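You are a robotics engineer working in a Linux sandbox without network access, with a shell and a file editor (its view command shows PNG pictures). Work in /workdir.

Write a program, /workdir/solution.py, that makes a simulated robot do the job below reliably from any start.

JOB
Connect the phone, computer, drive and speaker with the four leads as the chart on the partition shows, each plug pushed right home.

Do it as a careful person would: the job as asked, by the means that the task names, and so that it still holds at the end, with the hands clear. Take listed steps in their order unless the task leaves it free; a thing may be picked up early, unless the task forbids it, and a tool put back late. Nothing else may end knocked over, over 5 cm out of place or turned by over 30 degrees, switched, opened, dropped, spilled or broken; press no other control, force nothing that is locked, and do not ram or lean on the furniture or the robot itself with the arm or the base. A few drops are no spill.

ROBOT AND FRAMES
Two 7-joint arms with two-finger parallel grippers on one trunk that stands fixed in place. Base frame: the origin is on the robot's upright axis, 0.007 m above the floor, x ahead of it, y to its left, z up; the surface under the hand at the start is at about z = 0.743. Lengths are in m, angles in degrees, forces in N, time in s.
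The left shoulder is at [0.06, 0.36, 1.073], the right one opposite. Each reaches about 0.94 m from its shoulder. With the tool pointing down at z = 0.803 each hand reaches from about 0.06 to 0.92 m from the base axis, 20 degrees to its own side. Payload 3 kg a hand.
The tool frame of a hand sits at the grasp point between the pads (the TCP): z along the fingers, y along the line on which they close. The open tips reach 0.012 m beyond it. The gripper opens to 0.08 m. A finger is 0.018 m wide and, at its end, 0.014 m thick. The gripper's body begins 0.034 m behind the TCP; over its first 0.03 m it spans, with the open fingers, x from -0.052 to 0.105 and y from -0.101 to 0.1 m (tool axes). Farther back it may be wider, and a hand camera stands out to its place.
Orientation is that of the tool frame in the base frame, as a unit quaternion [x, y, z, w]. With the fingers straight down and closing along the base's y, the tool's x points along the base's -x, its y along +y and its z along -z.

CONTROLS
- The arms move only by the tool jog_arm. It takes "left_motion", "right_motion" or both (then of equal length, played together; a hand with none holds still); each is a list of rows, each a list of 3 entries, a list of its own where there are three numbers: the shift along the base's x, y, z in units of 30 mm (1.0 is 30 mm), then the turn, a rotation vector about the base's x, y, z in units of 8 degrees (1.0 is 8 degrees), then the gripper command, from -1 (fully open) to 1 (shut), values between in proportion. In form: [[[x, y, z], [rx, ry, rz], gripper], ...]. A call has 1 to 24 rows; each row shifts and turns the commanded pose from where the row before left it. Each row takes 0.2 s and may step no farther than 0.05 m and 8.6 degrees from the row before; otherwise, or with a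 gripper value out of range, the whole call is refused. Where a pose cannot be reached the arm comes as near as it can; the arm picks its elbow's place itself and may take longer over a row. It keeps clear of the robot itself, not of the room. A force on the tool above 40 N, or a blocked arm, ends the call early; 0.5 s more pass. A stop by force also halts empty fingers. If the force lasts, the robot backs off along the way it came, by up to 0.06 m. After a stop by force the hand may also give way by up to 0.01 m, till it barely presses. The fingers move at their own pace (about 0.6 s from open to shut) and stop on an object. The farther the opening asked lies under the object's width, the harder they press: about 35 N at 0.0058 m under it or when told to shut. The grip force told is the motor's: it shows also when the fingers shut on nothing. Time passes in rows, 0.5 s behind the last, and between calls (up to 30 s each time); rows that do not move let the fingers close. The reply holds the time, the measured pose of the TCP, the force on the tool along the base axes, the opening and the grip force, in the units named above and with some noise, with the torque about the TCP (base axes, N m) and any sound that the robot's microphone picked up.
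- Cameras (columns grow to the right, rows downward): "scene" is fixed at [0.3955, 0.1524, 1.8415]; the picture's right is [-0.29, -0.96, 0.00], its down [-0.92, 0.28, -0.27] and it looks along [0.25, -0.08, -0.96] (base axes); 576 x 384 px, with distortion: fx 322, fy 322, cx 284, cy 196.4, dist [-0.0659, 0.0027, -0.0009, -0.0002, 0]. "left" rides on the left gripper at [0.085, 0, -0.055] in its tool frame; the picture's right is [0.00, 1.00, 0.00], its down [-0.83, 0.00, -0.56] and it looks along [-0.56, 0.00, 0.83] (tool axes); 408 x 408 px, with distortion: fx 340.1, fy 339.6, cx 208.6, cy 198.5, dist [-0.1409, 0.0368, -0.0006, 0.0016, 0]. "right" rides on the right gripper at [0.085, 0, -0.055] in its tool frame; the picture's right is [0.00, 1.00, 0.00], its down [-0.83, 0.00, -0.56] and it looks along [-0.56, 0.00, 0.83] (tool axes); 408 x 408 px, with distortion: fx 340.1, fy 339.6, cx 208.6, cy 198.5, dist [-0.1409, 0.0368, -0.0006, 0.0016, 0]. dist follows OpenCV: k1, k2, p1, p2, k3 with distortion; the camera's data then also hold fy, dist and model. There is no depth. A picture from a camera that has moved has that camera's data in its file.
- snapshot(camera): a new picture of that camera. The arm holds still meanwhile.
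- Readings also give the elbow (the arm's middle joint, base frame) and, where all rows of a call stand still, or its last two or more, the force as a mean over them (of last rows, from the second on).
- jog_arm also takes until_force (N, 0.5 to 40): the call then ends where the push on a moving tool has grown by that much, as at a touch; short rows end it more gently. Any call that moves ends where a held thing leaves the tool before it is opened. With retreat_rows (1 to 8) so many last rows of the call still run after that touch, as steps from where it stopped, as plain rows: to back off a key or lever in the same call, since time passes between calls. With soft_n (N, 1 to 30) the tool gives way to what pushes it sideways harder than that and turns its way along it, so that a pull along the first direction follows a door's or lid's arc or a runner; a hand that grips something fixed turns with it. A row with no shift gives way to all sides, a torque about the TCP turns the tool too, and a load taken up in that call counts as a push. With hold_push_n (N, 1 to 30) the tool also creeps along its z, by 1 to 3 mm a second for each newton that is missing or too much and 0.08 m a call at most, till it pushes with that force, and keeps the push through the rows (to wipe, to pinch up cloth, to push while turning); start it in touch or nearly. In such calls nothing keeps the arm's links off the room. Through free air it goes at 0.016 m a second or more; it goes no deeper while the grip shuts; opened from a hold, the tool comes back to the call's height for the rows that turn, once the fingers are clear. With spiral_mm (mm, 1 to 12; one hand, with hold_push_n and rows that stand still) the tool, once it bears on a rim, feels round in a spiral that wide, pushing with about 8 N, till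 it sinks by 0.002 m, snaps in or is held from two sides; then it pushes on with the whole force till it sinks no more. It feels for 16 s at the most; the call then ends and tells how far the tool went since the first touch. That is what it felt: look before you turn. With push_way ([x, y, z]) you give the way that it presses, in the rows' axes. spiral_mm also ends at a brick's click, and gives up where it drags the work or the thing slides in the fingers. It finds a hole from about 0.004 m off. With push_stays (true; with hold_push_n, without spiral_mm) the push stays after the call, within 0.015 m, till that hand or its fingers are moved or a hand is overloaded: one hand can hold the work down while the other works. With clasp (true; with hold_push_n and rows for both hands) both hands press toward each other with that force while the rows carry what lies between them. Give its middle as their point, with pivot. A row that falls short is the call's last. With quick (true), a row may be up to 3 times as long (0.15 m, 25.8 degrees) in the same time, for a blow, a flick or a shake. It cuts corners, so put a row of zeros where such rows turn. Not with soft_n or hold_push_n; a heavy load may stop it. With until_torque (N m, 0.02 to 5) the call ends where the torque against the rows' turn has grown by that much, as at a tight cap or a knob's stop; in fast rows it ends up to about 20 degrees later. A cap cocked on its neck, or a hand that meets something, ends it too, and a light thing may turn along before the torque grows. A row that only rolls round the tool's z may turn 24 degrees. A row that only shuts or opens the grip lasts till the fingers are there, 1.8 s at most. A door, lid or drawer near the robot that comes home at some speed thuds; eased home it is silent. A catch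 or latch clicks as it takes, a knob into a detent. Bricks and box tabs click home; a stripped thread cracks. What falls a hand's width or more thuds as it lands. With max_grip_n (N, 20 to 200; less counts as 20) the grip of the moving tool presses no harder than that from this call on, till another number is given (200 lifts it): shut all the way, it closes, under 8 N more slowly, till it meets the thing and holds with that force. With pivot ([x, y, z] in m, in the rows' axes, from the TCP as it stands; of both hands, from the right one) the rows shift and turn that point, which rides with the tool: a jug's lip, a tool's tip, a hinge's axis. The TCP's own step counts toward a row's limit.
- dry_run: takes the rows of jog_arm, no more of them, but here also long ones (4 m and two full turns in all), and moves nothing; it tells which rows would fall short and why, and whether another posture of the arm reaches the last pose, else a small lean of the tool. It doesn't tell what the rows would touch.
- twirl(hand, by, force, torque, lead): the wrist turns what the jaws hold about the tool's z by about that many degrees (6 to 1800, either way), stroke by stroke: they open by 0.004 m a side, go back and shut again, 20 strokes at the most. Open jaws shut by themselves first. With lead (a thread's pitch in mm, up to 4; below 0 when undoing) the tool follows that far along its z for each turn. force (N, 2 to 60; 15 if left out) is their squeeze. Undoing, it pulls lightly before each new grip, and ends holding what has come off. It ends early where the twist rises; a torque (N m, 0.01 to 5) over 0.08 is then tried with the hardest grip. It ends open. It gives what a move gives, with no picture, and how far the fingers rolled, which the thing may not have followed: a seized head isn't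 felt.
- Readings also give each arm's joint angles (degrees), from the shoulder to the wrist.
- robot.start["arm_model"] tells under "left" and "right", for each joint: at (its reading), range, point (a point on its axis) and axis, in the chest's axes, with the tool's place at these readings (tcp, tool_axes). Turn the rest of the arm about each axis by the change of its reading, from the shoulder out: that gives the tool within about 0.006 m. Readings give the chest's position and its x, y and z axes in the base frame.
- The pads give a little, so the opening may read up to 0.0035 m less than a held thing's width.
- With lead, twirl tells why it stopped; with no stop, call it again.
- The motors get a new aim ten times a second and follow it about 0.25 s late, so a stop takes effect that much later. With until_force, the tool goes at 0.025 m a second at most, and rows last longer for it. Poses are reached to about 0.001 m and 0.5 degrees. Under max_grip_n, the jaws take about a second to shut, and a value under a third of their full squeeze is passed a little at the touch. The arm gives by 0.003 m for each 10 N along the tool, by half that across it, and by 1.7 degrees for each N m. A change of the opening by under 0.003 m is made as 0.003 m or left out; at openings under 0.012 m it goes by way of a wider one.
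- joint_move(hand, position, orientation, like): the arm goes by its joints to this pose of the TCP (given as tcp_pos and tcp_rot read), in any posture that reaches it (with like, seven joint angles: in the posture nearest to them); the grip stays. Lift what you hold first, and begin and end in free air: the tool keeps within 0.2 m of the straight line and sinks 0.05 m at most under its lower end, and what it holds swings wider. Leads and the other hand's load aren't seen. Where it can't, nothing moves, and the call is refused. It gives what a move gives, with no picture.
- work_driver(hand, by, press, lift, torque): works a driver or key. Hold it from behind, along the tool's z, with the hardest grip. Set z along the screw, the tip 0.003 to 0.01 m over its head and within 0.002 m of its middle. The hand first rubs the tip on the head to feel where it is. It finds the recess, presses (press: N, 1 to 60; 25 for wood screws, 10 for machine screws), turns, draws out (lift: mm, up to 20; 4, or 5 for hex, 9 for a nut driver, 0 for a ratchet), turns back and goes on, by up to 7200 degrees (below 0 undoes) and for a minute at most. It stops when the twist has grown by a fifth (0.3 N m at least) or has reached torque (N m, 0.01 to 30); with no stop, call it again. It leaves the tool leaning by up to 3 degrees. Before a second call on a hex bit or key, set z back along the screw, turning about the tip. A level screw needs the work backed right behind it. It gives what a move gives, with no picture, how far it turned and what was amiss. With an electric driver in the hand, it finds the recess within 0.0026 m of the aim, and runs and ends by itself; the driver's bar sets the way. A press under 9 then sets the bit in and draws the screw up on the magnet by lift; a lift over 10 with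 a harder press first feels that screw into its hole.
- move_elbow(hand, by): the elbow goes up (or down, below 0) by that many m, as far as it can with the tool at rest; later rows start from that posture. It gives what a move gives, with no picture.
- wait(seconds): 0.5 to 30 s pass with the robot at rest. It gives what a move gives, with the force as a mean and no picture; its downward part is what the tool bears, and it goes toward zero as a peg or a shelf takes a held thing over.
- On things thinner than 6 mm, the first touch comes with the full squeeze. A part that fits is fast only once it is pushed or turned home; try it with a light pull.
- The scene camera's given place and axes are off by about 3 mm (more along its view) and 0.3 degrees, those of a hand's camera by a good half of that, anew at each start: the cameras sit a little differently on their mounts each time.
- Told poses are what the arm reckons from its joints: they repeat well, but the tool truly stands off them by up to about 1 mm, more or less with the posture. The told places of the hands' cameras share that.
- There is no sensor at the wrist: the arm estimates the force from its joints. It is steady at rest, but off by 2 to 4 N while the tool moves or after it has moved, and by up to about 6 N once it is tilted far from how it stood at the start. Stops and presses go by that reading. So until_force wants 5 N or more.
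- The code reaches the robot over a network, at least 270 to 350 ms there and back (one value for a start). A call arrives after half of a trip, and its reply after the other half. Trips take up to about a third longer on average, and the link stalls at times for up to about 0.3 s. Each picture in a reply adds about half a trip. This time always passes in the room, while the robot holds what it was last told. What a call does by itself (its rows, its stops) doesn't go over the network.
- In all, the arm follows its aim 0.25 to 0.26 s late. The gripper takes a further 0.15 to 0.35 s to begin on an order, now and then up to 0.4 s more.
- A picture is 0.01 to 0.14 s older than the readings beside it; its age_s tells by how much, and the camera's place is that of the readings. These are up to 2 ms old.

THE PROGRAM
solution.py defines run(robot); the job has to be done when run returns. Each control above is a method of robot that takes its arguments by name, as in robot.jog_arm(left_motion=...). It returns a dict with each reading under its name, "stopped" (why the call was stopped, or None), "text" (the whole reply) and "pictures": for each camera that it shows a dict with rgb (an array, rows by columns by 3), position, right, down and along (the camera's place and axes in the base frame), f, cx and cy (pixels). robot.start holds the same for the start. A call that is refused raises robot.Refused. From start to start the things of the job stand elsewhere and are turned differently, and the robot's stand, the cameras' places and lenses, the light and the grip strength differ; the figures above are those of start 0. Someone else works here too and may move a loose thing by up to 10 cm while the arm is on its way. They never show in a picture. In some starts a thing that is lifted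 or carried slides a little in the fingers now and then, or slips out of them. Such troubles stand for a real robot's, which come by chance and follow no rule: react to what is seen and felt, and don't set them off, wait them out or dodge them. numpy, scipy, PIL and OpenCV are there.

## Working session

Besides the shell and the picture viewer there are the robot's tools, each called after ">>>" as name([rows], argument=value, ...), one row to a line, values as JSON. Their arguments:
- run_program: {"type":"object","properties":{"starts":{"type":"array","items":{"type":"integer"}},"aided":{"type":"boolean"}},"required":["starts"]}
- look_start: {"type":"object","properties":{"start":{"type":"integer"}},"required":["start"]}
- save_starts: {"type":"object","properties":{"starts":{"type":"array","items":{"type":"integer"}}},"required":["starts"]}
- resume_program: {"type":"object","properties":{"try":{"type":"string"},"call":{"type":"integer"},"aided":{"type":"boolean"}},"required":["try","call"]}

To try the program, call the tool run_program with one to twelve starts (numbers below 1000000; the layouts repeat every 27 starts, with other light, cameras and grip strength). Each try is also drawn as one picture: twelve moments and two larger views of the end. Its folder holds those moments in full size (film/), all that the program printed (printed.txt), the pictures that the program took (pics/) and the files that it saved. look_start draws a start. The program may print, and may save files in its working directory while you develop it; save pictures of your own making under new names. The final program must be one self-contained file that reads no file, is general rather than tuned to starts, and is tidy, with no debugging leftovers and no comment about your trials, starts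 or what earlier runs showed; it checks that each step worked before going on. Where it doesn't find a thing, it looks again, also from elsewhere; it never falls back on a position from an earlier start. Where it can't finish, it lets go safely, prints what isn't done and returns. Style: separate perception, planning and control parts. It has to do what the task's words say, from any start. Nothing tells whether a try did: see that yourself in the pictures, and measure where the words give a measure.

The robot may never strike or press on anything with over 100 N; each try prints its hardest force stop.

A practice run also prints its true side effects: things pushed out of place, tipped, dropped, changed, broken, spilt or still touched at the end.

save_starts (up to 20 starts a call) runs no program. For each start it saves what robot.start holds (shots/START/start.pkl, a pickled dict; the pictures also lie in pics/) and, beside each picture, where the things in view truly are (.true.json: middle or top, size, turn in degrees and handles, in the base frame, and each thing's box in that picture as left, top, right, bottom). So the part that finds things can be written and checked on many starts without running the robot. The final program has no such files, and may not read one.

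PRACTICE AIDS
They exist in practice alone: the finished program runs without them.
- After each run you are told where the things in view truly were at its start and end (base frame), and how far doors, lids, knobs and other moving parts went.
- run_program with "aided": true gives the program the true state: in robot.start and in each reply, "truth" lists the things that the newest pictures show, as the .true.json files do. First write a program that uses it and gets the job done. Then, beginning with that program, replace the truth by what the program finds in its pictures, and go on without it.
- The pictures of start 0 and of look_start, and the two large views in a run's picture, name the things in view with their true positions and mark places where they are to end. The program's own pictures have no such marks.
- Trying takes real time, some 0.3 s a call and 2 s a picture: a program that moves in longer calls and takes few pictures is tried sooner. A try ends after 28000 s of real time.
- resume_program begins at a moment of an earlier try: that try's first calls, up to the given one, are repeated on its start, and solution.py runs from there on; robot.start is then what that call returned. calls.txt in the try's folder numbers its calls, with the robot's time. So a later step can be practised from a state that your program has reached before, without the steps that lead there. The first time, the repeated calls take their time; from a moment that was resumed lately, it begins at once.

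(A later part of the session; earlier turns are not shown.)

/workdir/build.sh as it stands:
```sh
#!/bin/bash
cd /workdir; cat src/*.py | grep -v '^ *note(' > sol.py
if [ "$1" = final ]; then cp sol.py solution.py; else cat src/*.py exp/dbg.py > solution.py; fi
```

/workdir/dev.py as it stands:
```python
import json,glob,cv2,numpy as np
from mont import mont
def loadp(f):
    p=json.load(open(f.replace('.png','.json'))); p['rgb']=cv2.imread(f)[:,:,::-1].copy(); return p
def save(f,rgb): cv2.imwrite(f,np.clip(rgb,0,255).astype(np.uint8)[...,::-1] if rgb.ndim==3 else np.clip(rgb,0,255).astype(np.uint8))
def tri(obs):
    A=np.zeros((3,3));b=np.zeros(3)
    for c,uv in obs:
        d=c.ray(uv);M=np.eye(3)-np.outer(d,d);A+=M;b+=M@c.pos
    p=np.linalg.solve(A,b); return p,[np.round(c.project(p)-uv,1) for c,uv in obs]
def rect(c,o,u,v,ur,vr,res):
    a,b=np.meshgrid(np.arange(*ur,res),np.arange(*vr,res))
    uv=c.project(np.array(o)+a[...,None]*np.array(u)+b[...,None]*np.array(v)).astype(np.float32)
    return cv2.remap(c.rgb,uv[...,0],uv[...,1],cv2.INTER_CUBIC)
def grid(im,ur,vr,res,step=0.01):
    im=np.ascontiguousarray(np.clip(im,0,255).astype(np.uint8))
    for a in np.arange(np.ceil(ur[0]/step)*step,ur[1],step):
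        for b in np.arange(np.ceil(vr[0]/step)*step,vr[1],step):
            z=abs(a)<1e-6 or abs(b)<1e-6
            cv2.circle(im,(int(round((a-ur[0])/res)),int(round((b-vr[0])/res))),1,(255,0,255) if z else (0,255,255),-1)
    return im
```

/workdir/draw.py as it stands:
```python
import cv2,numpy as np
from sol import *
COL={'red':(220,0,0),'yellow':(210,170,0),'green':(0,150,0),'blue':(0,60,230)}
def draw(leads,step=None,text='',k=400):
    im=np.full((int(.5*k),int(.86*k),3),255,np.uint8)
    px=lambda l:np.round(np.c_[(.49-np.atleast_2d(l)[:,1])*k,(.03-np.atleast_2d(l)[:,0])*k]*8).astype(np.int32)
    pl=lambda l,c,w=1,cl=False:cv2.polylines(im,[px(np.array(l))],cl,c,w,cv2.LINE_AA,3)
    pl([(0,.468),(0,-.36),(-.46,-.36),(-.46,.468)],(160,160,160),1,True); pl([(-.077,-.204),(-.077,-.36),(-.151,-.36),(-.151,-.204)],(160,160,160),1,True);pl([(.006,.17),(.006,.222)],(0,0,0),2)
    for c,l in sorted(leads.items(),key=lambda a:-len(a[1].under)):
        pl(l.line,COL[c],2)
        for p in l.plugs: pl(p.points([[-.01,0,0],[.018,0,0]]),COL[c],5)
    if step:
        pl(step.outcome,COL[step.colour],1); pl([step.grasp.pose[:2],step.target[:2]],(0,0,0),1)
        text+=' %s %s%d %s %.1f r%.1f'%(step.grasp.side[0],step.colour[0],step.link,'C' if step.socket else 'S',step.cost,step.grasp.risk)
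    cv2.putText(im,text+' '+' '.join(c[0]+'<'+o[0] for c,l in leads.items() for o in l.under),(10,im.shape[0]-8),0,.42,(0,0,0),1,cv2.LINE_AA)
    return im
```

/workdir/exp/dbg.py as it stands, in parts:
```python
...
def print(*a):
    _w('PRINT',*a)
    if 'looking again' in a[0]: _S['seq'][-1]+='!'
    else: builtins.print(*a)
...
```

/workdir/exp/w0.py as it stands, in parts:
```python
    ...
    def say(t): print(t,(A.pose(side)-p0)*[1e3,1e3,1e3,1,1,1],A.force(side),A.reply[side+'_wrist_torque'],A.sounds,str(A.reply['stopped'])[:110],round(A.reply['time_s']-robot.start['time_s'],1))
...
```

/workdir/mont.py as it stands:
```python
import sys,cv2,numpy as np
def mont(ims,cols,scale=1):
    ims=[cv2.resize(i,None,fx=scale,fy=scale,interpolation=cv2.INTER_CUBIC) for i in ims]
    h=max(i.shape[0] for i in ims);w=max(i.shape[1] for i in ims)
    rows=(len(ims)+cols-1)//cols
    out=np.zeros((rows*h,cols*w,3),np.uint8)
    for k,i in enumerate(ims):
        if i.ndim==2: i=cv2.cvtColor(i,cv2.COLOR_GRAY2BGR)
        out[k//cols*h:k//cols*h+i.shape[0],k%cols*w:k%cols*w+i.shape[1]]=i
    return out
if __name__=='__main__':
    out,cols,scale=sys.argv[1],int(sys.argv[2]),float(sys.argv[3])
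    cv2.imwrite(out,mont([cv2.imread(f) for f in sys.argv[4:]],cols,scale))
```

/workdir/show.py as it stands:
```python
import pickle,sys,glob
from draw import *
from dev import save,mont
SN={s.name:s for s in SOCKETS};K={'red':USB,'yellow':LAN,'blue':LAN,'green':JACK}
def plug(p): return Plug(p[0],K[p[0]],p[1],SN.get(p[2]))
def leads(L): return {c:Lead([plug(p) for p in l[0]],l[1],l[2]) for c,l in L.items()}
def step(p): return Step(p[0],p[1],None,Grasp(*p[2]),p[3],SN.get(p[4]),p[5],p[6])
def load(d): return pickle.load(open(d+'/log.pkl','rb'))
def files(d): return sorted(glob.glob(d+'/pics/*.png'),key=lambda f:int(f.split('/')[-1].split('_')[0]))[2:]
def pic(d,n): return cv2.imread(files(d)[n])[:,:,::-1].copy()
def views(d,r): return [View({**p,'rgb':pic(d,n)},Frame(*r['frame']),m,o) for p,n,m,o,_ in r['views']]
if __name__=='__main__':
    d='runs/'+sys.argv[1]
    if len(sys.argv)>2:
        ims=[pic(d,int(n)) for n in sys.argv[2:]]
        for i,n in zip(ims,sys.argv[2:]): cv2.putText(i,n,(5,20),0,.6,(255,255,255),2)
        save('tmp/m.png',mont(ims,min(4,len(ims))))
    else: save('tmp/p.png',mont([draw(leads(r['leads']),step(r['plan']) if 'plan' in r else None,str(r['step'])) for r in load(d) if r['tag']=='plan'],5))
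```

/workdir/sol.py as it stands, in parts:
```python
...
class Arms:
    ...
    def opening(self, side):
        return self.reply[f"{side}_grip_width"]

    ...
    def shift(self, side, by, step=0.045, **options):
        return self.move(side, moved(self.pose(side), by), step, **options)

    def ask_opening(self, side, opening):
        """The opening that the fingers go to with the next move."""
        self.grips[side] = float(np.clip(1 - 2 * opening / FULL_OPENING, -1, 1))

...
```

View /workdir/tmp/p.png

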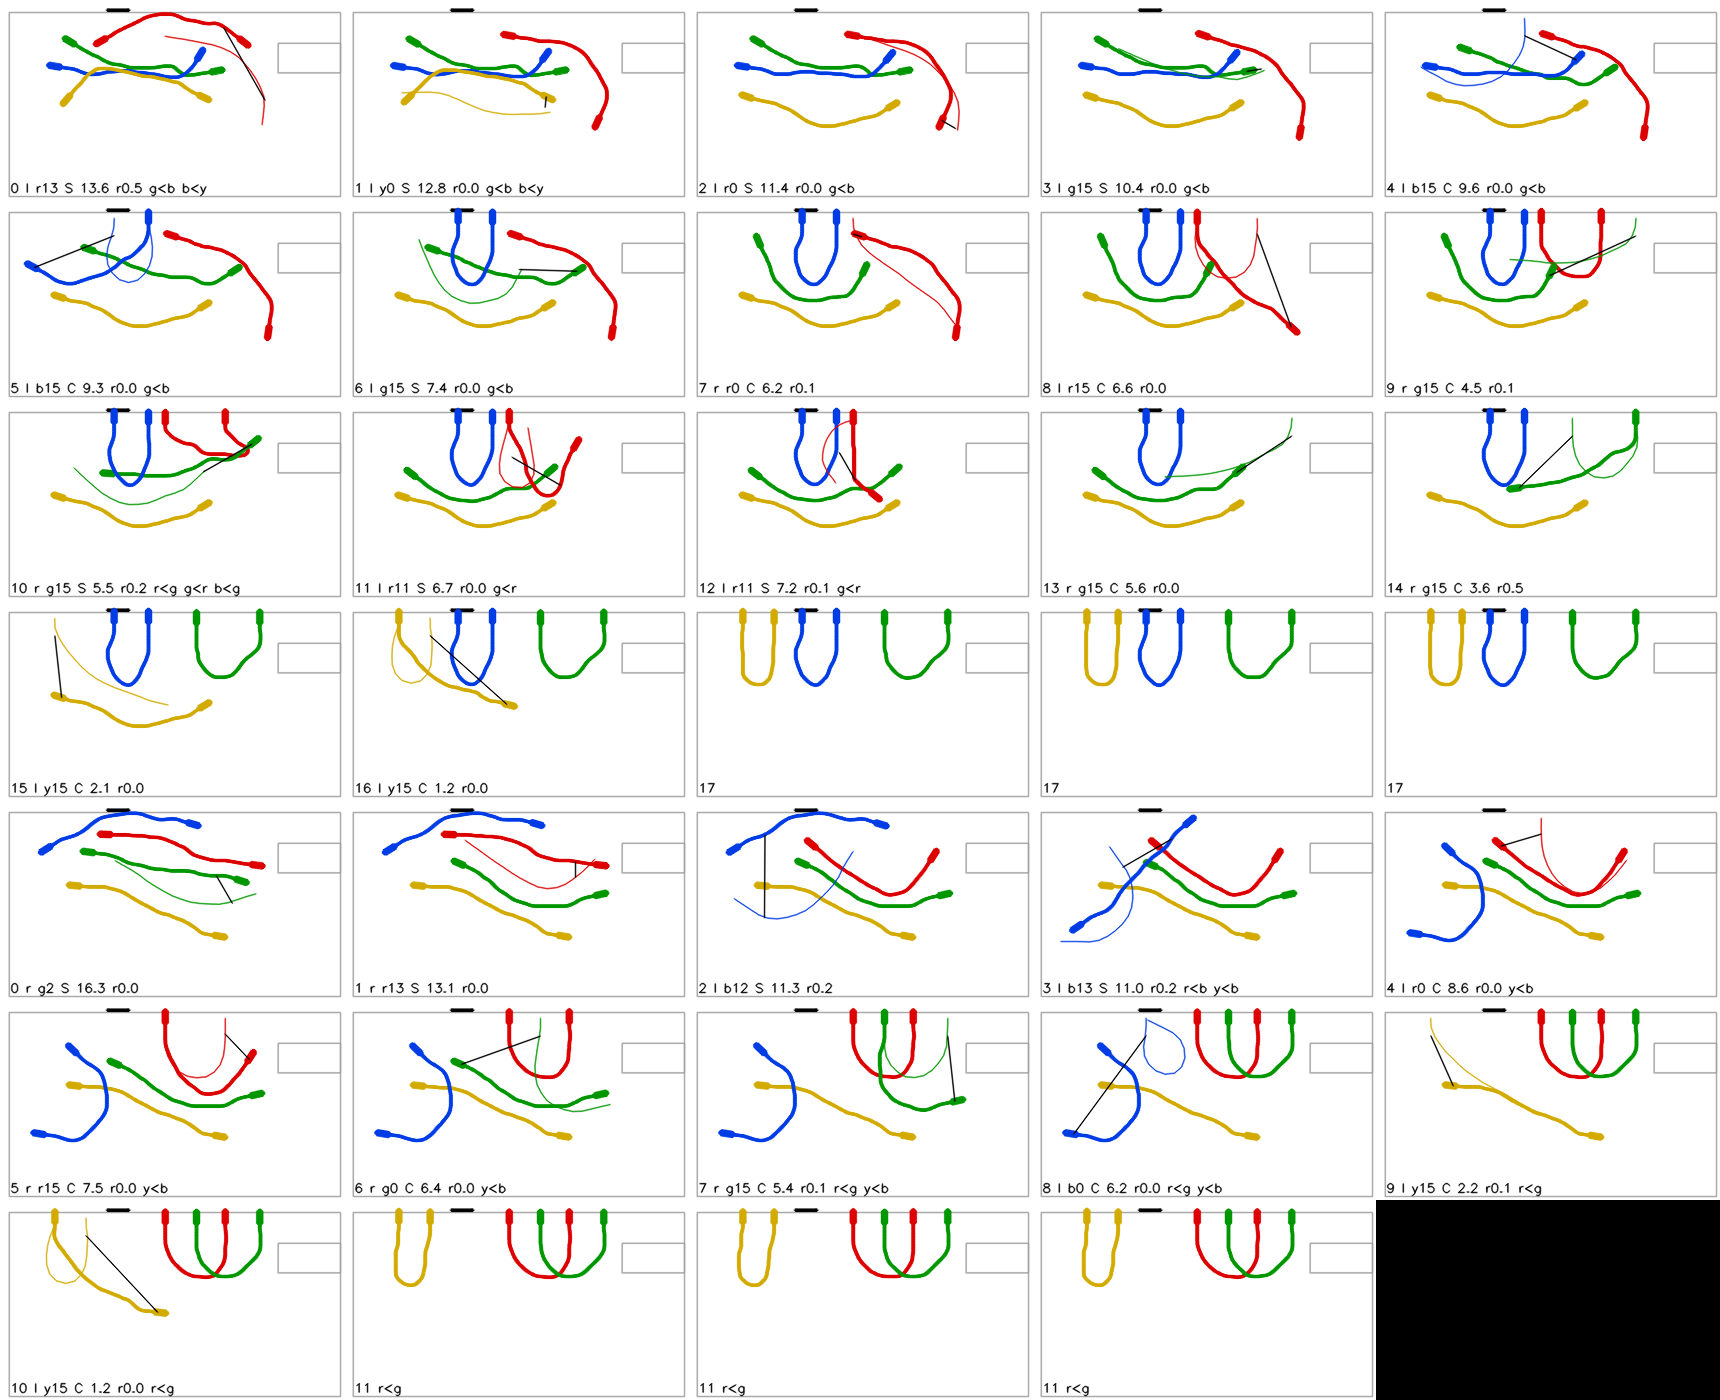

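```bash
cd /workdir && python3 show.py 019_start155 45 46 49 50 52 54 55 62; ls runs/019_start153; head -5 runs/019_start153/calls.txt | cut -c1-300; grep -h "tuck\|^#\|down" runs/019_start153/log.txt | cut -c1-170
```

```text
calls.txt
film
film.png
log.pkl
log.txt
pics
printed.txt
solution.py
1 3.1 s jog_arm
2 5.1 s jog_arm
3 5.4 s snapshot
4 5.8 s snapshot
5 8.9 s jog_arm
  tuck  {'was': '[  3.6  -2.7   4.9 110.8   2.6  87.    8.3]', 'now': '[3.6, -2.9, 4.8, 111.1, 2.6, 86.7, 8.3]'}
#0 t=18 [4, 5] left red15 -> drive USB grasp [-127. -131.   13. -134.    0.   10.] risk 0.00 cost 13.17
  down [ 0.1 -0.3  0. ] True J [ 19.  63.  29.  72. -20.  52. -86.] elbow 0.22
#1 t=79 [9, 10] right green0 -> [-298.  183.   12.  129.    0.    0.] grasp [-170.  115.   12.   94.    0.    0.] risk 0.00 cost 13.29
  down [ 1.  -0.2  0.1] True J [ 24.  53.  22.  88. -26.  44. -37.] elbow -0.21
#2 t=124 [13, 14] left blue0 -> [-283.  370.   12.   13.   -0.    0.] grasp [-85. 379.  15.  88.  -7.   0.] risk 0.08 cost 11.51
  down [-0.1 -0.5  0. ] True J [ 15.  36. -15. 120.  25.  19.  69.] elbow 0.32
#3 t=167 [17, 18] left blue15 -> [-107.  298.   12.   52.    0.    0.] grasp [-289.  403.   12.   52.    0.    0.] risk 0.00 cost 10.94
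  down [ 0.5 -0.2  0.2] True J [ -2.  18.  -3. 156.   8.   7.  41.] elbow 0.37
#4 t=211 [21, 22] left yellow15 -> [-338.   40.   12.  -56.    0.    0.] grasp [-239. -143.   12.  -91.    0.    0.] risk 0.00 cost 9.64
  down [ 0.3 -0.  -0.1] True J [ 33.  48.  17.  96. -20.  39. -30.] elbow 0.19
#5 t=259 [25, 26] right green15 -> speaker IN grasp [ -92. -125.   15.  -62.    4.   10.] risk 0.06 cost 8.62
  down [-0.2  0.   0.1] True J [ 28.  40.  -5. 110. -14.  26.  98.] elbow -0.24
#6 t=310 [30, 31] left yellow0 -> [-295.   20.   12.  -44.    0.    0.] grasp [-348.  -51.   12. -119.    0.    0.] risk 0.00 cost 9.21
  down [ 0.7 -0.2 -0.1] True J [ 30.  31.  18. 128. -24.  23. -49.] elbow 0.22
#7 t=353 [34, 35] left blue0 -> computer LAN grasp [-101.   88.   13.  -32.    0.   10.] risk 0.26 cost 7.74
  down [ 0.2  0.6 -0.1] True J [ 23.  40.   2. 112.   1.  18.  -9.] elbow 0.26
#8 t=402 [39, 40] left red13 -> [-215.  107.   14.  -75.    0.  -12.] grasp [ -95.  177.   14. -110.    0.  -12.] risk 0.10 cost 6.81
  down [ 0.7  0.3 -0.2] True J [ 25.  39.  -6. 111. -15.  32. -77.] elbow 0.26
  tuck  {'was': '[ 26.7  -3.3 -17.7 111.4   1.6  86.5   9.2]', 'now': '[26.7, -3.2, -17.7, 111.3, 1.5, 86.6, 9.0]'}
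#9 t=448 [42, 43] right red15 -> computer USB grasp [-232.  168.   13.   87.    0.   10.] risk 0.00 cost 5.17
  down [ 0.6 -0.1 -0.1] True J [ 20.  53.  32.  96. -33.  32. -21.] elbow -0.22
  tuck  {'was': '[ 25.6  -3.  -16.8 111.1   1.7  86.8   9.1]', 'now': '[25.6, -3.2, -16.8, 111.3, 1.6, 86.6, 9.2]'}
#10 t=510 [47, 48] left blue15 -> phone PC grasp [-120.  303.   13.   31.    0.   10.] risk 0.00 cost 4.09
  down [ 0.7 -0.7  0. ] True J [ 25.  33. -16. 128.  10.  12.  33.] elbow 0.28
#11 t=581 [52, 53] right green15 -> computer OUT grasp [-254.   98.   13.  105.    0.   10.] risk 0.00 cost 3.19
  down [-0.1 -0.5 -0.1] True J [ 17.  44.  28. 111. -22.  26. -49.] elbow -0.24
  tuck  {'was': '[27.6  8.5  0.1 97.2  6.4 87.3 26.2]', 'now': '[18.6, 8.8, 9.8, 97.0, 5.1, 87.5, 27.2]'}
#12 t=639 [57, 58] left yellow15 -> network B grasp [-233.  345.   13.   61.    0.   10.] risk 0.00 cost 2.15
  down [ 0.5 -0.6  0.1] True J [ 21.  23. -18. 148. -18.   7.  84.] elbow 0.32
  tuck  {'was': '[-11.6  -3.6  19.7 111.7   3.   86.1   7.8]', 'now': '[9.9, -3.2, -1.3, 111.5, 1.9, 86.3, 8.7]'}
#13 t=694 [62, 63] left yellow15 -> phone LAN grasp [-269.  111.   13. -112.    0.   10.] risk 0.00 cost 1.22
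  down [-0.2  0.9 -0.2] True J [ 15.  26.  15. 139.  14.  15. -97.] elbow 0.29
```

View /workdir/tmp/m.png

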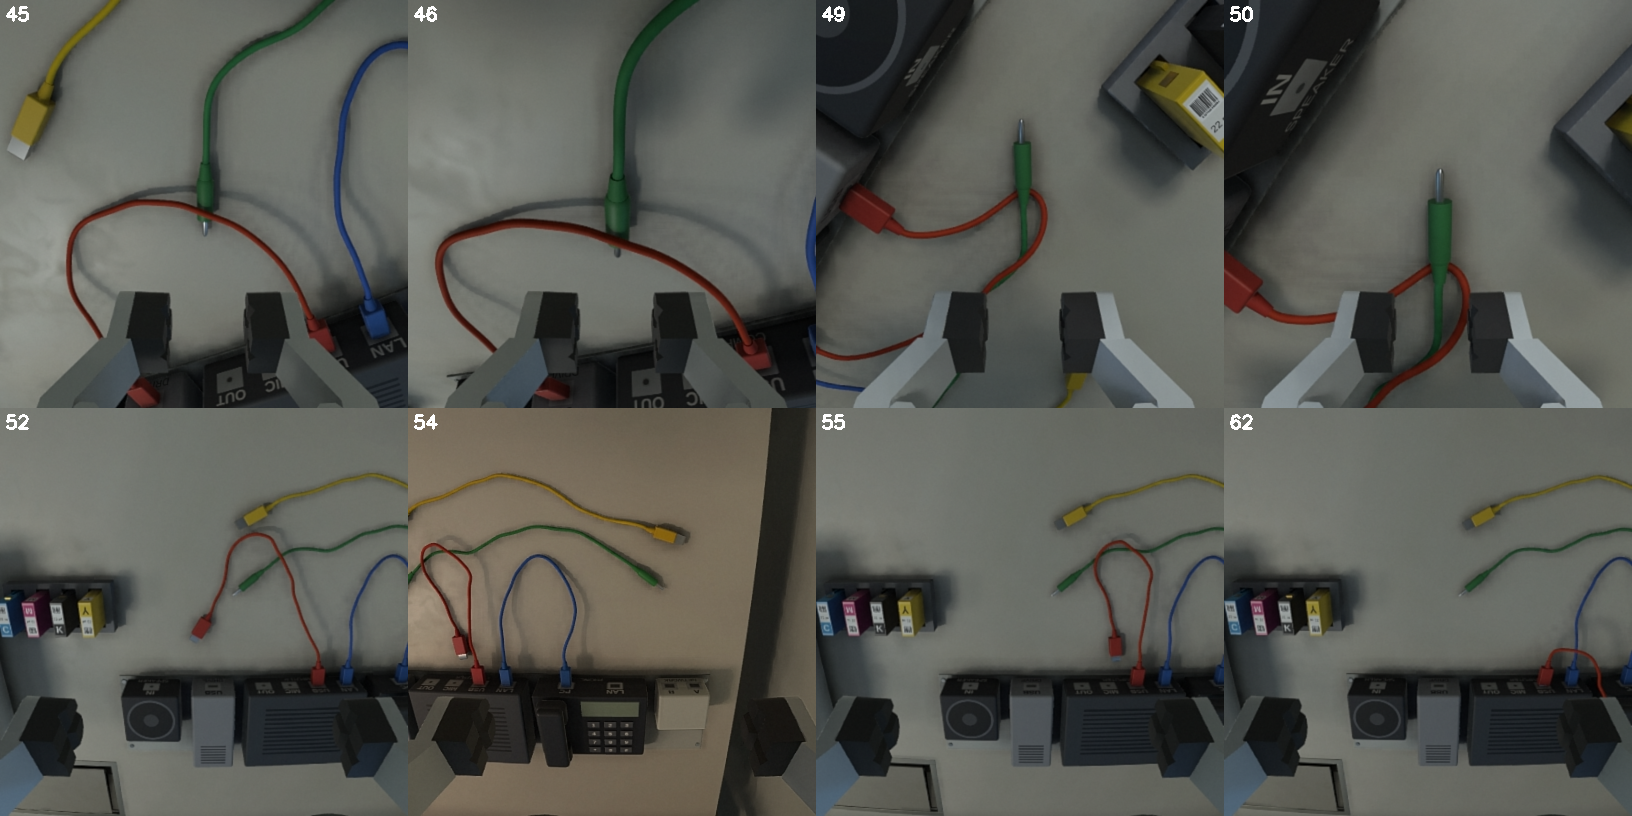

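```bash
cd /workdir && cat callno.py exp/w0.py; python3 callno.py 019_start155 10 down; awk '$2>545 && $2<575' runs/019_start155/calls.txt | cut -c1-200; echo; awk '$2>640 && $2<672' runs/019_start155/calls.txt | cut -c1-200
```

```text
import sys
from show import *
d='runs/'+sys.argv[1]; C=[(int(l.split()[0]),float(l.split()[1])) for l in open(d+'/calls.txt')]
for r in load(d):
    if r['step']==int(sys.argv[2]) and r['tag'] in sys.argv[3:]: print(r['tag'],min(C,key=lambda c:abs(c[1]-r['t']))[0],end='; '); F=r['frame']
print(np.round(F[0],4).tolist(),round(F[1],2))

def run(robot):
    np.set_printoptions(suppress=True,precision=1,linewidth=200)
    A=Arms.__new__(Arms); A.robot=robot; A.reply=robot.start; A.grips={'left':1.,'right':1.}; A.sounds=set()
    side=min(SIDES,key=lambda s:A.reply[s+'_tcp_pos'][2]); A.shoulder=lambda s:np.array([.06,.36*SIDES[s],1.07])
    A.frame=Frame(); A.frame=Frame((0,0,0),A.pose(side)[3]); p0=A.pose(side)
    def say(t): print(t,(A.pose(side)-p0)*[1e3,1e3,1e3,1,1,1],A.force(side),A.reply[side+'_wrist_torque'],A.sounds,str(A.reply['stopped'])[:110],round(A.reply['time_s']-robot.start['time_s'],1))
    way=A.frame.axes[:,0].tolist(); still=[[0,0,0],[0,0,0],1.]
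    say('start')
down 249; [0.7399, 0.0283, 0.7416] 3.34
249 546.7 s jog_arm
250 547.7 s jog_arm
251 549.1 s jog_arm
252 556.9 s jog_arm
253 559.7 s jog_arm
254 561.1 s jog_arm
255 563.5 s jog_arm
256 568.1 s jog_arm
257 570.7 s jog_arm
258 571.0 s snapshot
259 571.5 s snapshot

287 641.0 s jog_arm
288 641.3 s snapshot
289 642.7 s jog_arm
290 644.9 s jog_arm
291 647.3 s jog_arm
292 648.3 s jog_arm
293 649.6 s jog_arm
294 655.2 s jog_arm
295 658.0 s jog_arm
296 659.4 s jog_arm
297 661.6 s jog_arm
298 663.9 s jog_arm
299 665.1 s joint_move
300 668.3 s jog_arm
301 668.6 s snapshot
302 669.1 s snapshot
```

```bash
cd /workdir && cat sol.py exp/w0.py - > solution.py <<'E'
    A.ask_opening(side,A.opening(side))
    robot.snapshot(camera=side)
    for up in (0.02,0.03,0.04):
        A.shift(side,(0,0,up),0.01); say('up'); robot.snapshot(camera=side)
E
```

```text
(no output)
```

>>> resume_program(try="019_start155", call=254)

```text
start 155: the program ran to its end; ended at 568 s after 7 calls; force stops 0; side effects: hd red lead is still touched; picture: runs/020_start155/film.png
truly, at the start (base frame, m): yellow lead middle [0.568, 0.18, 0.746]; yellow plug middle [0.505, 0.338, 0.748], turned 55.0 degrees; yellow plug middle [0.529, -0.002, 0.747], turned 158.0 degrees; green lead middle [0.601, 0.157, 0.744]; green plug middle [0.65, 0.339, 0.746], turned -27.0 degrees; green plug middle [0.596, -0.03, 0.746], turned -166.0 degrees; blue lead middle [0.581, 0.181, 0.744]; blue plug middle [0.585, 0.372, 0.747], turned -6.0 degrees; blue plug middle [0.633, 0.014, 0.748], turned -116.0 degrees; red lead middle [0.711, 0.086, 0.745]; red plug middle [0.657, 0.259, 0.746], turned 33.0 degrees; red plug middle [0.674, -0.091, 0.746], turned 145.0 degrees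; ink cartridge middle [0.639, -0.204, 0.774], turned -87.0 degrees; ink cartridge middle [0.638, -0.24, 0.774], turned 93.0 degrees; ink cartridge middle [0.643, -0.276, 0.774], turned -87.0 degrees; ink cartridge middle [0.642, -0.313, 0.774], turned 93.0 degrees
truly, at the end (base frame, m): yellow lead middle [0.473, 0.174, 0.744]; yellow plug middle [0.511, 0.358, 0.747], turned -14.0 degrees; yellow plug middle [0.508, -0.004, 0.747], turned -147.0 degrees; green lead middle [0.534, 0.166, 0.744]; green plug middle [0.57, 0.341, 0.746], turned -34.0 degrees; green plug middle [0.596, -0.005, 0.746], turned -136.0 degrees; blue lead middle [0.615, 0.193, 0.755]; blue plug middle [0.715, 0.234, 0.768], turned -87.0 degrees; blue plug middle [0.72, 0.147, 0.768], turned -86.0 degrees; red lead middle [0.633, 0.013, 0.803]; red plug middle [0.72, 0.104, 0.768], turned -83.0 degrees; red plug middle [0.727, -0.042, 0.77], turned -92.0 degrees; ink cartridge middle [0.639, -0.204, 0.774], turned -87.0 degrees; ink cartridge middle [0.638, -0.24, 0.774], turned 93.0 degrees; cartridge holder middle [0.64, -0.258, 0.75], turned -87.0 degrees; ink cartridge middle [0.643, -0.276, 0.774], turned -87.0 degrees
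start [0. 0. 0. 0. 0. 0.] [-0.4 -1.9  2.9] [-0.08, -0.07, 0.18] set() None 0.0
up [ 0.3  0.1 19.4 -0.  -0.  -0. ] [-0.6  1.9  0. ] [0.2, -0.26, 0.09] set() None 1.9
up [-0.5 -0.2 49.4  0.1 -0.1 -0.1] [-1.9 -1.2 -1.3] [0.05, -0.13, 0.05] set() None 3.9
up [-4.4 -1.6 87.4  0.3 -0.5 -0.1] [-9.  -8.9 -7.8] [0.04, -0.37, 0.29] set() None 6.2
```

>>> resume_program(try="019_start155", call=296)

```text
start 155: the program ran to its end; ended at 666 s after 7 calls; force stops 1, the hardest at 52 N; side effects: hd red lead is still touched; picture: runs/021_start155/film.png
truly, at the start (base frame, m): yellow lead middle [0.568, 0.18, 0.746]; yellow plug middle [0.505, 0.338, 0.748], turned 55.0 degrees; yellow plug middle [0.529, -0.002, 0.747], turned 158.0 degrees; green lead middle [0.601, 0.157, 0.744]; green plug middle [0.65, 0.339, 0.746], turned -27.0 degrees; green plug middle [0.596, -0.03, 0.746], turned -166.0 degrees; blue lead middle [0.581, 0.181, 0.744]; blue plug middle [0.585, 0.372, 0.747], turned -6.0 degrees; blue plug middle [0.633, 0.014, 0.748], turned -116.0 degrees; red lead middle [0.711, 0.086, 0.745]; red plug middle [0.657, 0.259, 0.746], turned 33.0 degrees; red plug middle [0.674, -0.091, 0.746], turned 145.0 degrees; ink cartridge middle [0.639, -0.204, 0.774], turned -87.0 degrees; ink cartridge middle [0.638, -0.24, 0.774], turned 93.0 degrees; ink cartridge middle [0.643, -0.276, 0.774], turned -87.0 degrees; ink cartridge middle [0.642, -0.313, 0.774], turned 93.0 degrees
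truly, at the end (base frame, m): yellow lead middle [0.473, 0.174, 0.744]; yellow plug middle [0.511, 0.358, 0.747], turned -14.0 degrees; yellow plug middle [0.508, -0.004, 0.747], turned -147.0 degrees; green lead middle [0.534, 0.165, 0.744]; green plug middle [0.597, -0.006, 0.746], turned -135.0 degrees; blue lead middle [0.615, 0.193, 0.754]; blue plug middle [0.715, 0.234, 0.768], turned -88.0 degrees; blue plug middle [0.72, 0.147, 0.768], turned -86.0 degrees; red lead middle [0.629, 0.096, 0.812]; red plug middle [0.719, 0.105, 0.769], turned -84.0 degrees; red plug middle [0.68, 0.044, 0.75], turned -132.0 degrees; ink cartridge middle [0.639, -0.204, 0.774], turned -87.0 degrees; ink cartridge middle [0.638, -0.24, 0.774], turned 93.0 degrees; cartridge holder middle [0.64, -0.258, 0.75], turned -87.0 degrees; ink cartridge middle [0.643, -0.276, 0.774], turned -87.0 degrees
start [0. 0. 0. 0. 0. 0.] [ 0.  -0.6  0.7] [-0.13, 0.0, 0.16] set() None 0.0
up [-0.6  0.4 19.6  0.   0.   0. ] [-0.3 -1.3 -2.8] [0.0, -0.04, -0.11] set() None 1.9
up [-0.3  0.5 49.8  0.   0.   0. ] [ 1.3 -1.  -2.4] [-0.05, 0.02, 0.13] set() None 4.0
up [ 0.1 -0.2 89.9  0.   0.   0. ] [-1.1 -0.1 -4.6] [-0.14, -0.24, 0.1] set() None 6.3
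```

```bash
cd /workdir && ls runs/020_start155/pics runs/021_start155/pics && python3 - <<'E'
import glob,cv2,numpy as np
from dev import save,mont
ims=[]
for r in ('020','021'):
    fs=sorted(glob.glob(f'runs/{r}_start155/pics/*.png'))[-4:]
    ims+=[cv2.imread(f)[:,:,::-1] for f in fs]
save('tmp/m.png',mont(ims,4))
E
./build.sh
```

```text
runs/020_start155/pics:
299_right.json
299_right.png
301_right.json
301_right.png
303_right.json
303_right.png
305_right.json
305_right.png

runs/021_start155/pics:
346_left.json
346_left.png
348_left.json
348_left.png
350_left.json
350_left.png
352_left.json
352_left.png
```

View /workdir/tmp/m.png

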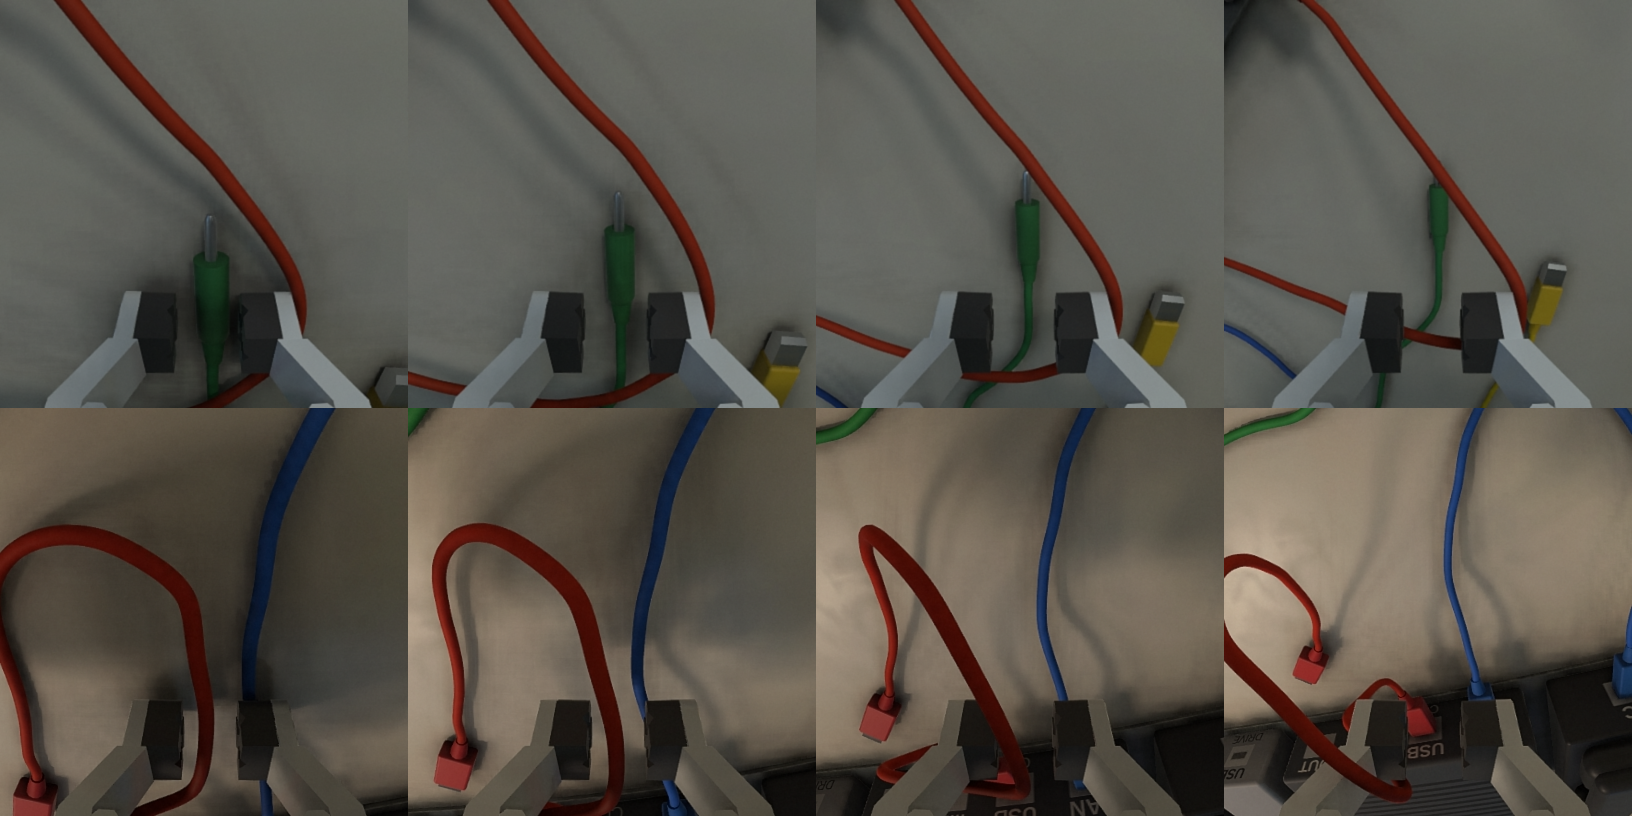

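```bash
cd /workdir && awk '$2>676 && $2<700' runs/019_start153/calls.txt | tr '\n' ';'; grep -h "tuck" runs/019_start154/log.txt | cut -c1-170 | grep "'\[ *-"; for s in 145 146 149 150 151 152; do echo $s; grep -h "tuck" runs/019_start$s/log.txt | cut -c1-70 | grep "'\[ *-"; done; python3 - <<'E'
from show import *
for s in (145,146,148,149,150,151,152,153,154,155):
    print(s,[np.round(r['shoulders']['left'],3) for r in load(f'runs/019_start{s}') if r['tag']=='plan'][0])
E
cat > solution.py <<'E'
def run(robot):
    print(robot.start['left_elbow'],robot.start['left_joint angles'],robot.start['left_tcp_pos'])
E
```

```text
316 679.0 s jog_arm;317 680.6 s jog_arm;318 681.6 s jog_arm;319 682.8 s jog_arm;320 683.8 s jog_arm;321 685.6 s jog_arm;322 687.6 s jog_arm;323 689.8 s jog_arm;324 691.6 s joint_move;325 694.0 s jog_arm;326 694.3 s snapshot;327 694.8 s snapshot;  tuck  {'was': '[ -1.2  -6.    8.5 115.7   3.3  84.9   8.6]', 'now': '[6.6, -6.0, 1.1, 115.8, 2.6, 84.8, 9.2]'}
  tuck  {'was': '[ -6.9  -6.1  14.  115.4   3.8  85.3   8. ]', 'now': '[11.8, -6.0, -4.1, 115.6, 2.2, 84.9, 9.4]'}
  tuck  {'was': '[-10.8  -6.2  18.  115.4   3.8  85.4   8.1]', 'now': '[8.7, -5.9, -0.7, 115.6, 2.2, 85.1, 9.6]'}
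  tuck  {'was': '[-18.9  -6.8  25.5 115.8   4.9  85.1   7. ]', 'now': '[11.1, -6.0, -3.2, 115.8, 2.2, 84.9, 9.4]'}
  tuck  {'was': '[-12.9  -6.5  19.8 115.9   4.4  84.8   8.1]', 'now': '[8.4, -5.9, -0.7, 115.7, 2.5, 84.9, 9.7]'}
  tuck  {'was': '[-17.8  -6.6  24.5 115.9   4.9  84.7   7.7]', 'now': '[13.3, -6.1, -5.2, 116.0, 2.0, 84.5, 10.3]'}
  tuck  {'was': '[ -5.1  -5.9  12.3 115.6   3.9  85.    8.5]', 'now': '[6.6, -5.8, 1.1, 115.4, 2.9, 85.1, 9.4]'}
  tuck  {'was': '[ -5.6  -6.   12.8 115.6   3.7  84.9   8.3]', 'now': '[11.9, -5.9, -4.0, 115.6, 2.2, 84.9, 9.6]'}
145
  tuck  {'was': '[-76.1 -39.3  75.5 111.5  34.   96.4 -16.3]', 'now': 
  tuck  {'was': '[ -6.6  -4.   23.5 113.3   4.5  85.3  10.1]', 'now': 
  tuck  {'was': '[-15.6  -4.4  32.2 113.4   4.9  85.2   9.4]', 'now': 
  tuck  {'was': '[ -2.6  -8.3  24.3 117.8  10.1  83.4  24.5]', 'now': 
  tuck  {'was': '[-13.4  -4.5  30.1 113.6   5.1  85.4   9.5]', 'now': 
146
  tuck  {'was': '[-38.4  -3.8  42.9 112.    5.1  85.8   9. ]', 'now': 
  tuck  {'was': '[ -9.   -3.1  14.3 112.5   3.5  85.2   9.8]', 'now': 
  tuck  {'was': '[-38.2  -4.   42.6 112.4   5.2  85.4   8.5]', 'now': 
  tuck  {'was': '[ -6.4  -2.9  11.7 112.4   3.6  85.   10.2]', 'now': 
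  tuck  {'was': '[-15.5  -3.5  20.6 112.7   3.8  84.8  10. ]', 'now': 
149
  tuck  {'was': '[ -7.7  -6.1  13.3 115.    3.2  85.1   6.9]', 'now': 
  tuck  {'was': '[-11.7  -5.7  17.1 114.5   3.8  85.6   6.7]', 'now': 
  tuck  {'was': '[ -5.5  -5.5  11.2 114.4   3.3  85.9   7.6]', 'now': 
  tuck  {'was': '[ -4.8  -5.3  10.6 114.5   3.4  85.5   7.4]', 'now': 
  tuck  {'was': '[ -9.2  -5.6  14.9 114.5   3.4  85.8   7.4]', 'now': 
  tuck  {'was': '[ -2.3  -5.5   8.  114.7   3.1  85.6   7.3]', 'now': 
150
  tuck  {'was': '[ -3.9  14.4   0.  128.1  -0.4  29.7   2.6]', 'now': 
  tuck  {'was': '[-14.2 -10.6  11.1 120.6   2.8  84.8   1.6]', 'now': 
  tuck  {'was': '[-18.2 -10.8  14.8 120.6   3.4  84.7   1.2]', 'now': 
  tuck  {'was': '[ -6.4 -10.7   3.7 120.9   1.9  84.4   3.1]', 'now': 
  tuck  {'was': '[-11.3 -10.9   8.4 121.    2.3  84.2   2.1]', 'now': 
  tuck  {'was': '[-23.  -10.9  19.3 120.5   3.8  84.7   0.4]', 'now': 
151
  tuck  {'was': '[-20.2  -3.3  28.7 113.5   4.3  84.1   9.8]', 'now': 
  tuck  {'was': '[ -7.   -3.3  15.8 114.    3.9  83.4   9.9]', 'now': 
152
  tuck  {'was': '[-0.2 12.4 23.8 93.8  1.3 88.3 25.2]', 'now': '[10.7,
  tuck  {'was': '[-14.    9.7  29.4  97.3  -1.2  88.9  14.4]', 'now': 
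  tuck  {'was': '[-2.8  8.6 17.  97.9  1.1 88.3 12.7]', 'now': '[14.0,
  tuck  {'was': '[-3.7  8.8 18.2 97.6  0.2 88.6 13.4]', 'now': '[11.8,
145 [-0.667  0.389  0.322]
146 [-0.673  0.386  0.322]
148 [-0.621  0.377  0.314]
149 [-0.665  0.358  0.317]
150 [-0.64   0.312  0.321]
151 [-0.673  0.386  0.33 ]
152 [-0.736  0.402  0.317]
153 [-0.678  0.364  0.313]
154 [-0.659  0.37   0.32 ]
155 [-0.659  0.371  0.332]
```

>>> resume_program(try="019_start153", call=319)

```text
start 153: the program ran to its end; ended at 683 s after 0 calls; force stops 0; side effects: hd yellow a is still touched; picture: runs/022_start153/film.png
truly, at the start (base frame, m): yellow lead middle [0.511, 0.054, 0.763]; yellow plug middle [0.572, 0.228, 0.766], turned -39.0 degrees; yellow plug middle [0.504, -0.134, 0.766], turned 171.0 degrees; green lead middle [0.644, -0.052, 0.763]; green plug middle [0.568, 0.12, 0.765], turned 4.0 degrees; green plug middle [0.697, -0.23, 0.765], turned -174.0 degrees; blue lead middle [0.646, 0.19, 0.763]; blue plug middle [0.653, 0.382, 0.766], turned -2.0 degrees; blue plug middle [0.639, -0.002, 0.766], turned 179.0 degrees; red lead middle [0.687, 0.032, 0.764]; red plug middle [0.677, 0.214, 0.765], turned 11.0 degrees; red plug middle [0.613, -0.132, 0.765], turned 136.0 degrees; ink cartridge middle [0.629, -0.227, 0.792], turned -90.0 degrees; ink cartridge middle [0.626, -0.262, 0.792], turned 90.0 degrees; ink cartridge middle [0.63, -0.298, 0.792], turned -90.0 degrees; ink cartridge middle [0.627, -0.333, 0.792], turned 90.0 degrees
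truly, at the end (base frame, m): yellow lead middle [0.57, 0.264, 0.769]; yellow plug middle [0.726, 0.356, 0.787], turned -89.0 degrees; yellow plug middle [0.47, 0.106, 0.766], turned 158.0 degrees; green lead middle [0.63, -0.079, 0.774]; green plug middle [0.728, 0.002, 0.787], turned -89.0 degrees; green plug middle [0.73, -0.157, 0.787], turned -89.0 degrees; blue lead middle [0.632, 0.177, 0.773]; blue plug middle [0.726, 0.208, 0.787], turned -89.0 degrees; blue plug middle [0.727, 0.122, 0.787], turned -89.0 degrees; red lead middle [0.63, -0.002, 0.774]; red plug middle [0.725, 0.08, 0.787], turned -90.0 degrees; red plug middle [0.726, -0.071, 0.786], turned -87.0 degrees
[0.3241, 0.393, 1.2618] [-10.3, 40.2, 10.4, 107.7, -16.1, 23.9, 11.7] [0.7208, 0.3553, 0.7947]
```

```bash
cd /workdir && awk '$2>694' runs/019_start153/calls.txt | tr '\n' ';'; echo; sed -n '/^#13/,$p' runs/019_start153/log.txt | cut -c1-150; grep -h "^#.*left\|down" runs/019_start154/log.txt | grep -A1 "left" | grep -v "^--" | paste - - | sed 's/t=[0-9]* \[[0-9, ]*\]//; s/risk.*True//' | cut -c1-170
```

```text
326 694.3 s snapshot;327 694.8 s snapshot;328 700.5 s jog_arm;329 705.1 s jog_arm;330 705.4 s snapshot;331 709.1 s jog_arm;332 709.5 s snapshot;333 711.1 s jog_arm;334 713.2 s jog_arm;335 715.5 s jog_arm;336 716.5 s jog_arm;337 717.9 s jog_arm;338 729.4 s jog_arm;339 731.6 s jog_arm;340 733.1 s jog_arm;341 733.5 s snapshot;342 735.3 s jog_arm;343 736.3 s jog_arm;344 739.9 s jog_arm;345 741.5 s jog_arm;346 742.7 s jog_arm;347 743.9 s jog_arm;348 745.1 s jog_arm;349 747.0 s jog_arm;350 749.2 s jog_arm;351 751.0 s jog_arm;352 751.3 s snapshot;353 754.0 s jog_arm;354 754.3 s snapshot;355 758.8 s jog_arm;356 762.2 s jog_arm;357 762.5 s snapshot;358 766.3 s jog_arm;359 770.1 s jog_arm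;
#13 t=694 [62, 63] left yellow15 -> phone LAN grasp [-269.  111.   13. -112.    0.   10.] risk 0.00 cost 1.22
  located [64, 65] [-269.   108.     6.  -111.5    0.    -0. ] ERR [ 0.1  0.4 -0. ] 0.9 tilt 90
  down [-0.2  0.9 -0.2] True J [ 15.  26.  15. 139.  14.  15. -97.] elbow 0.29
  hold [66] [  2.5  -7.8 -10. ] seen [  4.1   0.9  -8.7  -0.1 -10.7] 0.95 w 0.0132 ERR [-0.2 -0.7  0.2] 0.7 tilt 90
  socket  {'off': [0.0, 1.3, -0.2], 'match': 932.4}
  probe  {'depth': 9.5, 'y': 0.0, 'z': 0.0, 'at': [0.8, -0.2]} [ 1.6 -0.6 -0.6]  True
  push 4.1 [-12.3   1.2   1.6] 
  push 3.1 [-13.5  -0.2   0.7] 
  push 1.4 [-14.6  -0.4   1. ] snap 
  eased 0.0 [-3.3 -0.2 -2.5] snap 
  inspect [67] {'name': 'network B', 'out': 0.0}
  inspect [67] {'name': 'phone LAN', 'out': 0.0}
  inspect [67] {'name': 'phone PC', 'out': 0.0}
  inspect [68] {'name': 'computer LAN', 'out': 0.0}
  inspect [68] {'name': 'computer USB', 'out': 0.0}
  inspect [68] {'name': 'computer OUT', 'out': 0.0}
  inspect [69] {'name': 'drive USB', 'out': -0.8}
  inspect [69] {'name': 'speaker IN', 'out': -0.3}
#0  left yellow15 -> [-210.  -32.   12.  -88.    0.    0.] grasp [-210. -112.   12.  -88.    0.    0.]  J [ 31.  46.  15. 100. -18.  36. -30.] elbow 0.20
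#1  left yellow0 -> [-169.   33.   12.  -83.    0.    0.] grasp [-209.  -36.   12.  -83.    0.    0.]  J [ 22.  40.  16. 112. -21.  30. -28.] elbow 0.24
#2  left green15 -> [-327.  158.   12.    4.   -0.    0.] grasp [-87. 313.  15.  79.  -7.   0.]  J [ 12.  34.  -7. 124.  16.  15.  73.] elbow 0.32
#4  left green2 -> [-347.  -60.   12.  -63.    0.    0.] grasp [-347.  150.   12.  -28.    0.    0.]  J [ 28.  18.   2. 157.  -9.   5.  14.] elbow 0.28
#6  left green13 -> [-296. -164.   12.  -61.    0.    0.] grasp [-296.   46.   12. -136.    0.    0.]  J [ 26.  28.  11. 136. -17.  17. -82.] elbow 0.25
#8  left green13 -> [-286. -155.   12.  -16.    0.    0.] grasp [-286.  -15.   12.  -91.    0.    0.]  J [ 31.  32.  11. 127. -16.  22. -34.] elbow 0.23
#9  left green6 -> [-309.  -78.   12. -197.    0.    0.] grasp [-269.   -9.   12. -122.    0.    0.]  J [ 31.  32.   9. 126. -13.  22. -68.] elbow 0.23
#10  left blue0 -> [-159.  400.   12. -124.    0.    0.] grasp [-271.  220.   12.  -89.    0.    0.]  J [ 19.  21.  -0. 150.   0.   9. -68.] elbow 0.30
#11  left green10 -> [-371.  -88.   12.  -67.    0.    0.] grasp [-301.   33.   12. -102.    0.    0.]  J [ 30.  28.   9. 136. -13.  17. -49.] elbow 0.24
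#13  left green13 -> [-247. -191.   12.   23.    0.    0.] grasp [-352.   -9.   12.  -52.    0.    0.]  J [ 46.  27.   2. 137.  -3.  16.   0.] elbow 0.21
#14  left blue2 -> [-190.  365.   12.  -17.    0.    0.] grasp [-295.  183.   12.   58.    0.    0.]  J [ 23.  20.   1. 152.  -2.   8.  86.] elbow 0.29
#15  left green15 -> [-283. -255.   12.  -31.    0.    0.] grasp [-294.  -50.   12. -106.    0.    0.]  J [ 33.  34.  12. 123. -17.  24. -45.] elbow 0.22
#17  left green13 -> [-328. -209.   12.   23.    0.    0.] grasp [-328.  -69.   12.  -52.    0.    0.]  J [ 39.  33.  10. 125. -15.  23.  12.] elbow 0.20
#18  left blue11 -> [-263.   62.   12.    0.    0.    0.] grasp [-333.  -60.   12.  -75.    0.    0.]  J [ 38.  32.  11. 127. -15.  23. -11.] elbow 0.21
#19  left blue0 -> [-126.  351.   12.  -33.    0.    0.] grasp [-309.  259.   12.   42.    0.    0.]  J [ 16.  17.  -1. 159.   0.   4.  58.] elbow 0.32
#20  left green15 -> [-206.  -69.   12.  -74.    0.    0.] grasp [-286.  -69.   12.  -74.    0.    0.]  J [ 35.  36.  11. 120. -15.  26. -14.] elbow 0.21
#21  left green15 -> [-210. -207.   12.  -48.    0.    0.] grasp [-210.  -67.   12.  -48.    0.    0.]  J [ 30.  42.  11. 108. -14.  32.   5.] elbow 0.21
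#22  left red15 -> [-313. -122.   12.  -55.    0.    0.] grasp [-109. -124.   12.  -90.    0.    0.]  J [ 28.  59.  15.  75. -18.  48. -41.] elbow 0.19
#23  left blue15 -> phone PC grasp [-162.  295.   13.   41.    0.   10.]  J [ 22.  29. -14. 138.  -8.   8.  61.] elbow 0.30
#26  left yellow15 -> [-282.  316.   12.   69.    0.    0.] grasp [-282.  396.   12.   69.    0.    0.]  J [ -1.  18.  -3. 157.   9.   5.  58.] elbow 0.37
#28  left yellow0 -> network B grasp [-283.  320.   13.   63.    0.   10.]  J [ 26.  20. -23. 156. -36.   2. 106.] elbow 0.31
#29  left green15 -> [ -55. -105.   12.   -2.    0.    0.] grasp [-55. -25.  12.  -2.   0.   0.]  J [28. 55.  4. 80. -5. 45. 19.] elbow 0.21
#30  left blue12 -> [-156.   23.   12. -145.    0.    0.] grasp [-156.  -17.   12.  -70.    0.    0.]  J [ 27.  42.   8. 105. -10.  33. -26.] elbow 0.23
#31  left blue12 -> [-130.   66.   12.  -53.    0.    0.] grasp [-170.   -4.   12.  -88.    0.    0.]  J [ 25.  40.  10. 110. -13.  30. -42.] elbow 0.24
#32  left red15 -> computer USB grasp [-74. 159.  15. -35.   4.  10.]  J [ 18.  39.  -0. 116.  -3.  15. -13.] elbow 0.28
#33  left green15 -> [-55. -55.  14. -11.   0.  15.] grasp [-35. -20.  14. -11.   0.  15.]  J [33. 53. -4. 90. -2. 23. 16.] elbow 0.20
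#34  left blue10 -> [-160.  255.   12. -143.    0.    0.] grasp [-160.   45.   12. -108.    0.    0.]  J [ 27.  38.   4. 115.  -5.  28. -72.] elbow 0.24
#35  left yellow15 -> phone LAN grasp [-322.  191.   13. -122.    0.   10.]  J [  25.   18.    4.  153.   43.   12. -133.] elbow 0.28
#36  left green15 -> computer OUT grasp [-50.   9.  15.  24.  -4.  10.]  J [34. 49. -5. 95. -0. 26. 45.] elbow 0.21
#37  left green15 -> computer OUT grasp [-81.  -5.  13.  20.   0.  10.]  J [39. 48. -8. 98. -2. 27. 44.] elbow 0.19
#38  left green15 -> computer OUT grasp [-83.  -3.  13.  22.   0.  10.]  J [40. 48. -9. 98. -0. 28. 45.] elbow 0.19
#39  left green13 -> [-168.  -26.   12.    2.    0.    0.] grasp [-133.   -6.   12.    2.    0.    0.]  J [ 38.  44.  -4. 103.   5.  33.  34.] elbow 0.20
```

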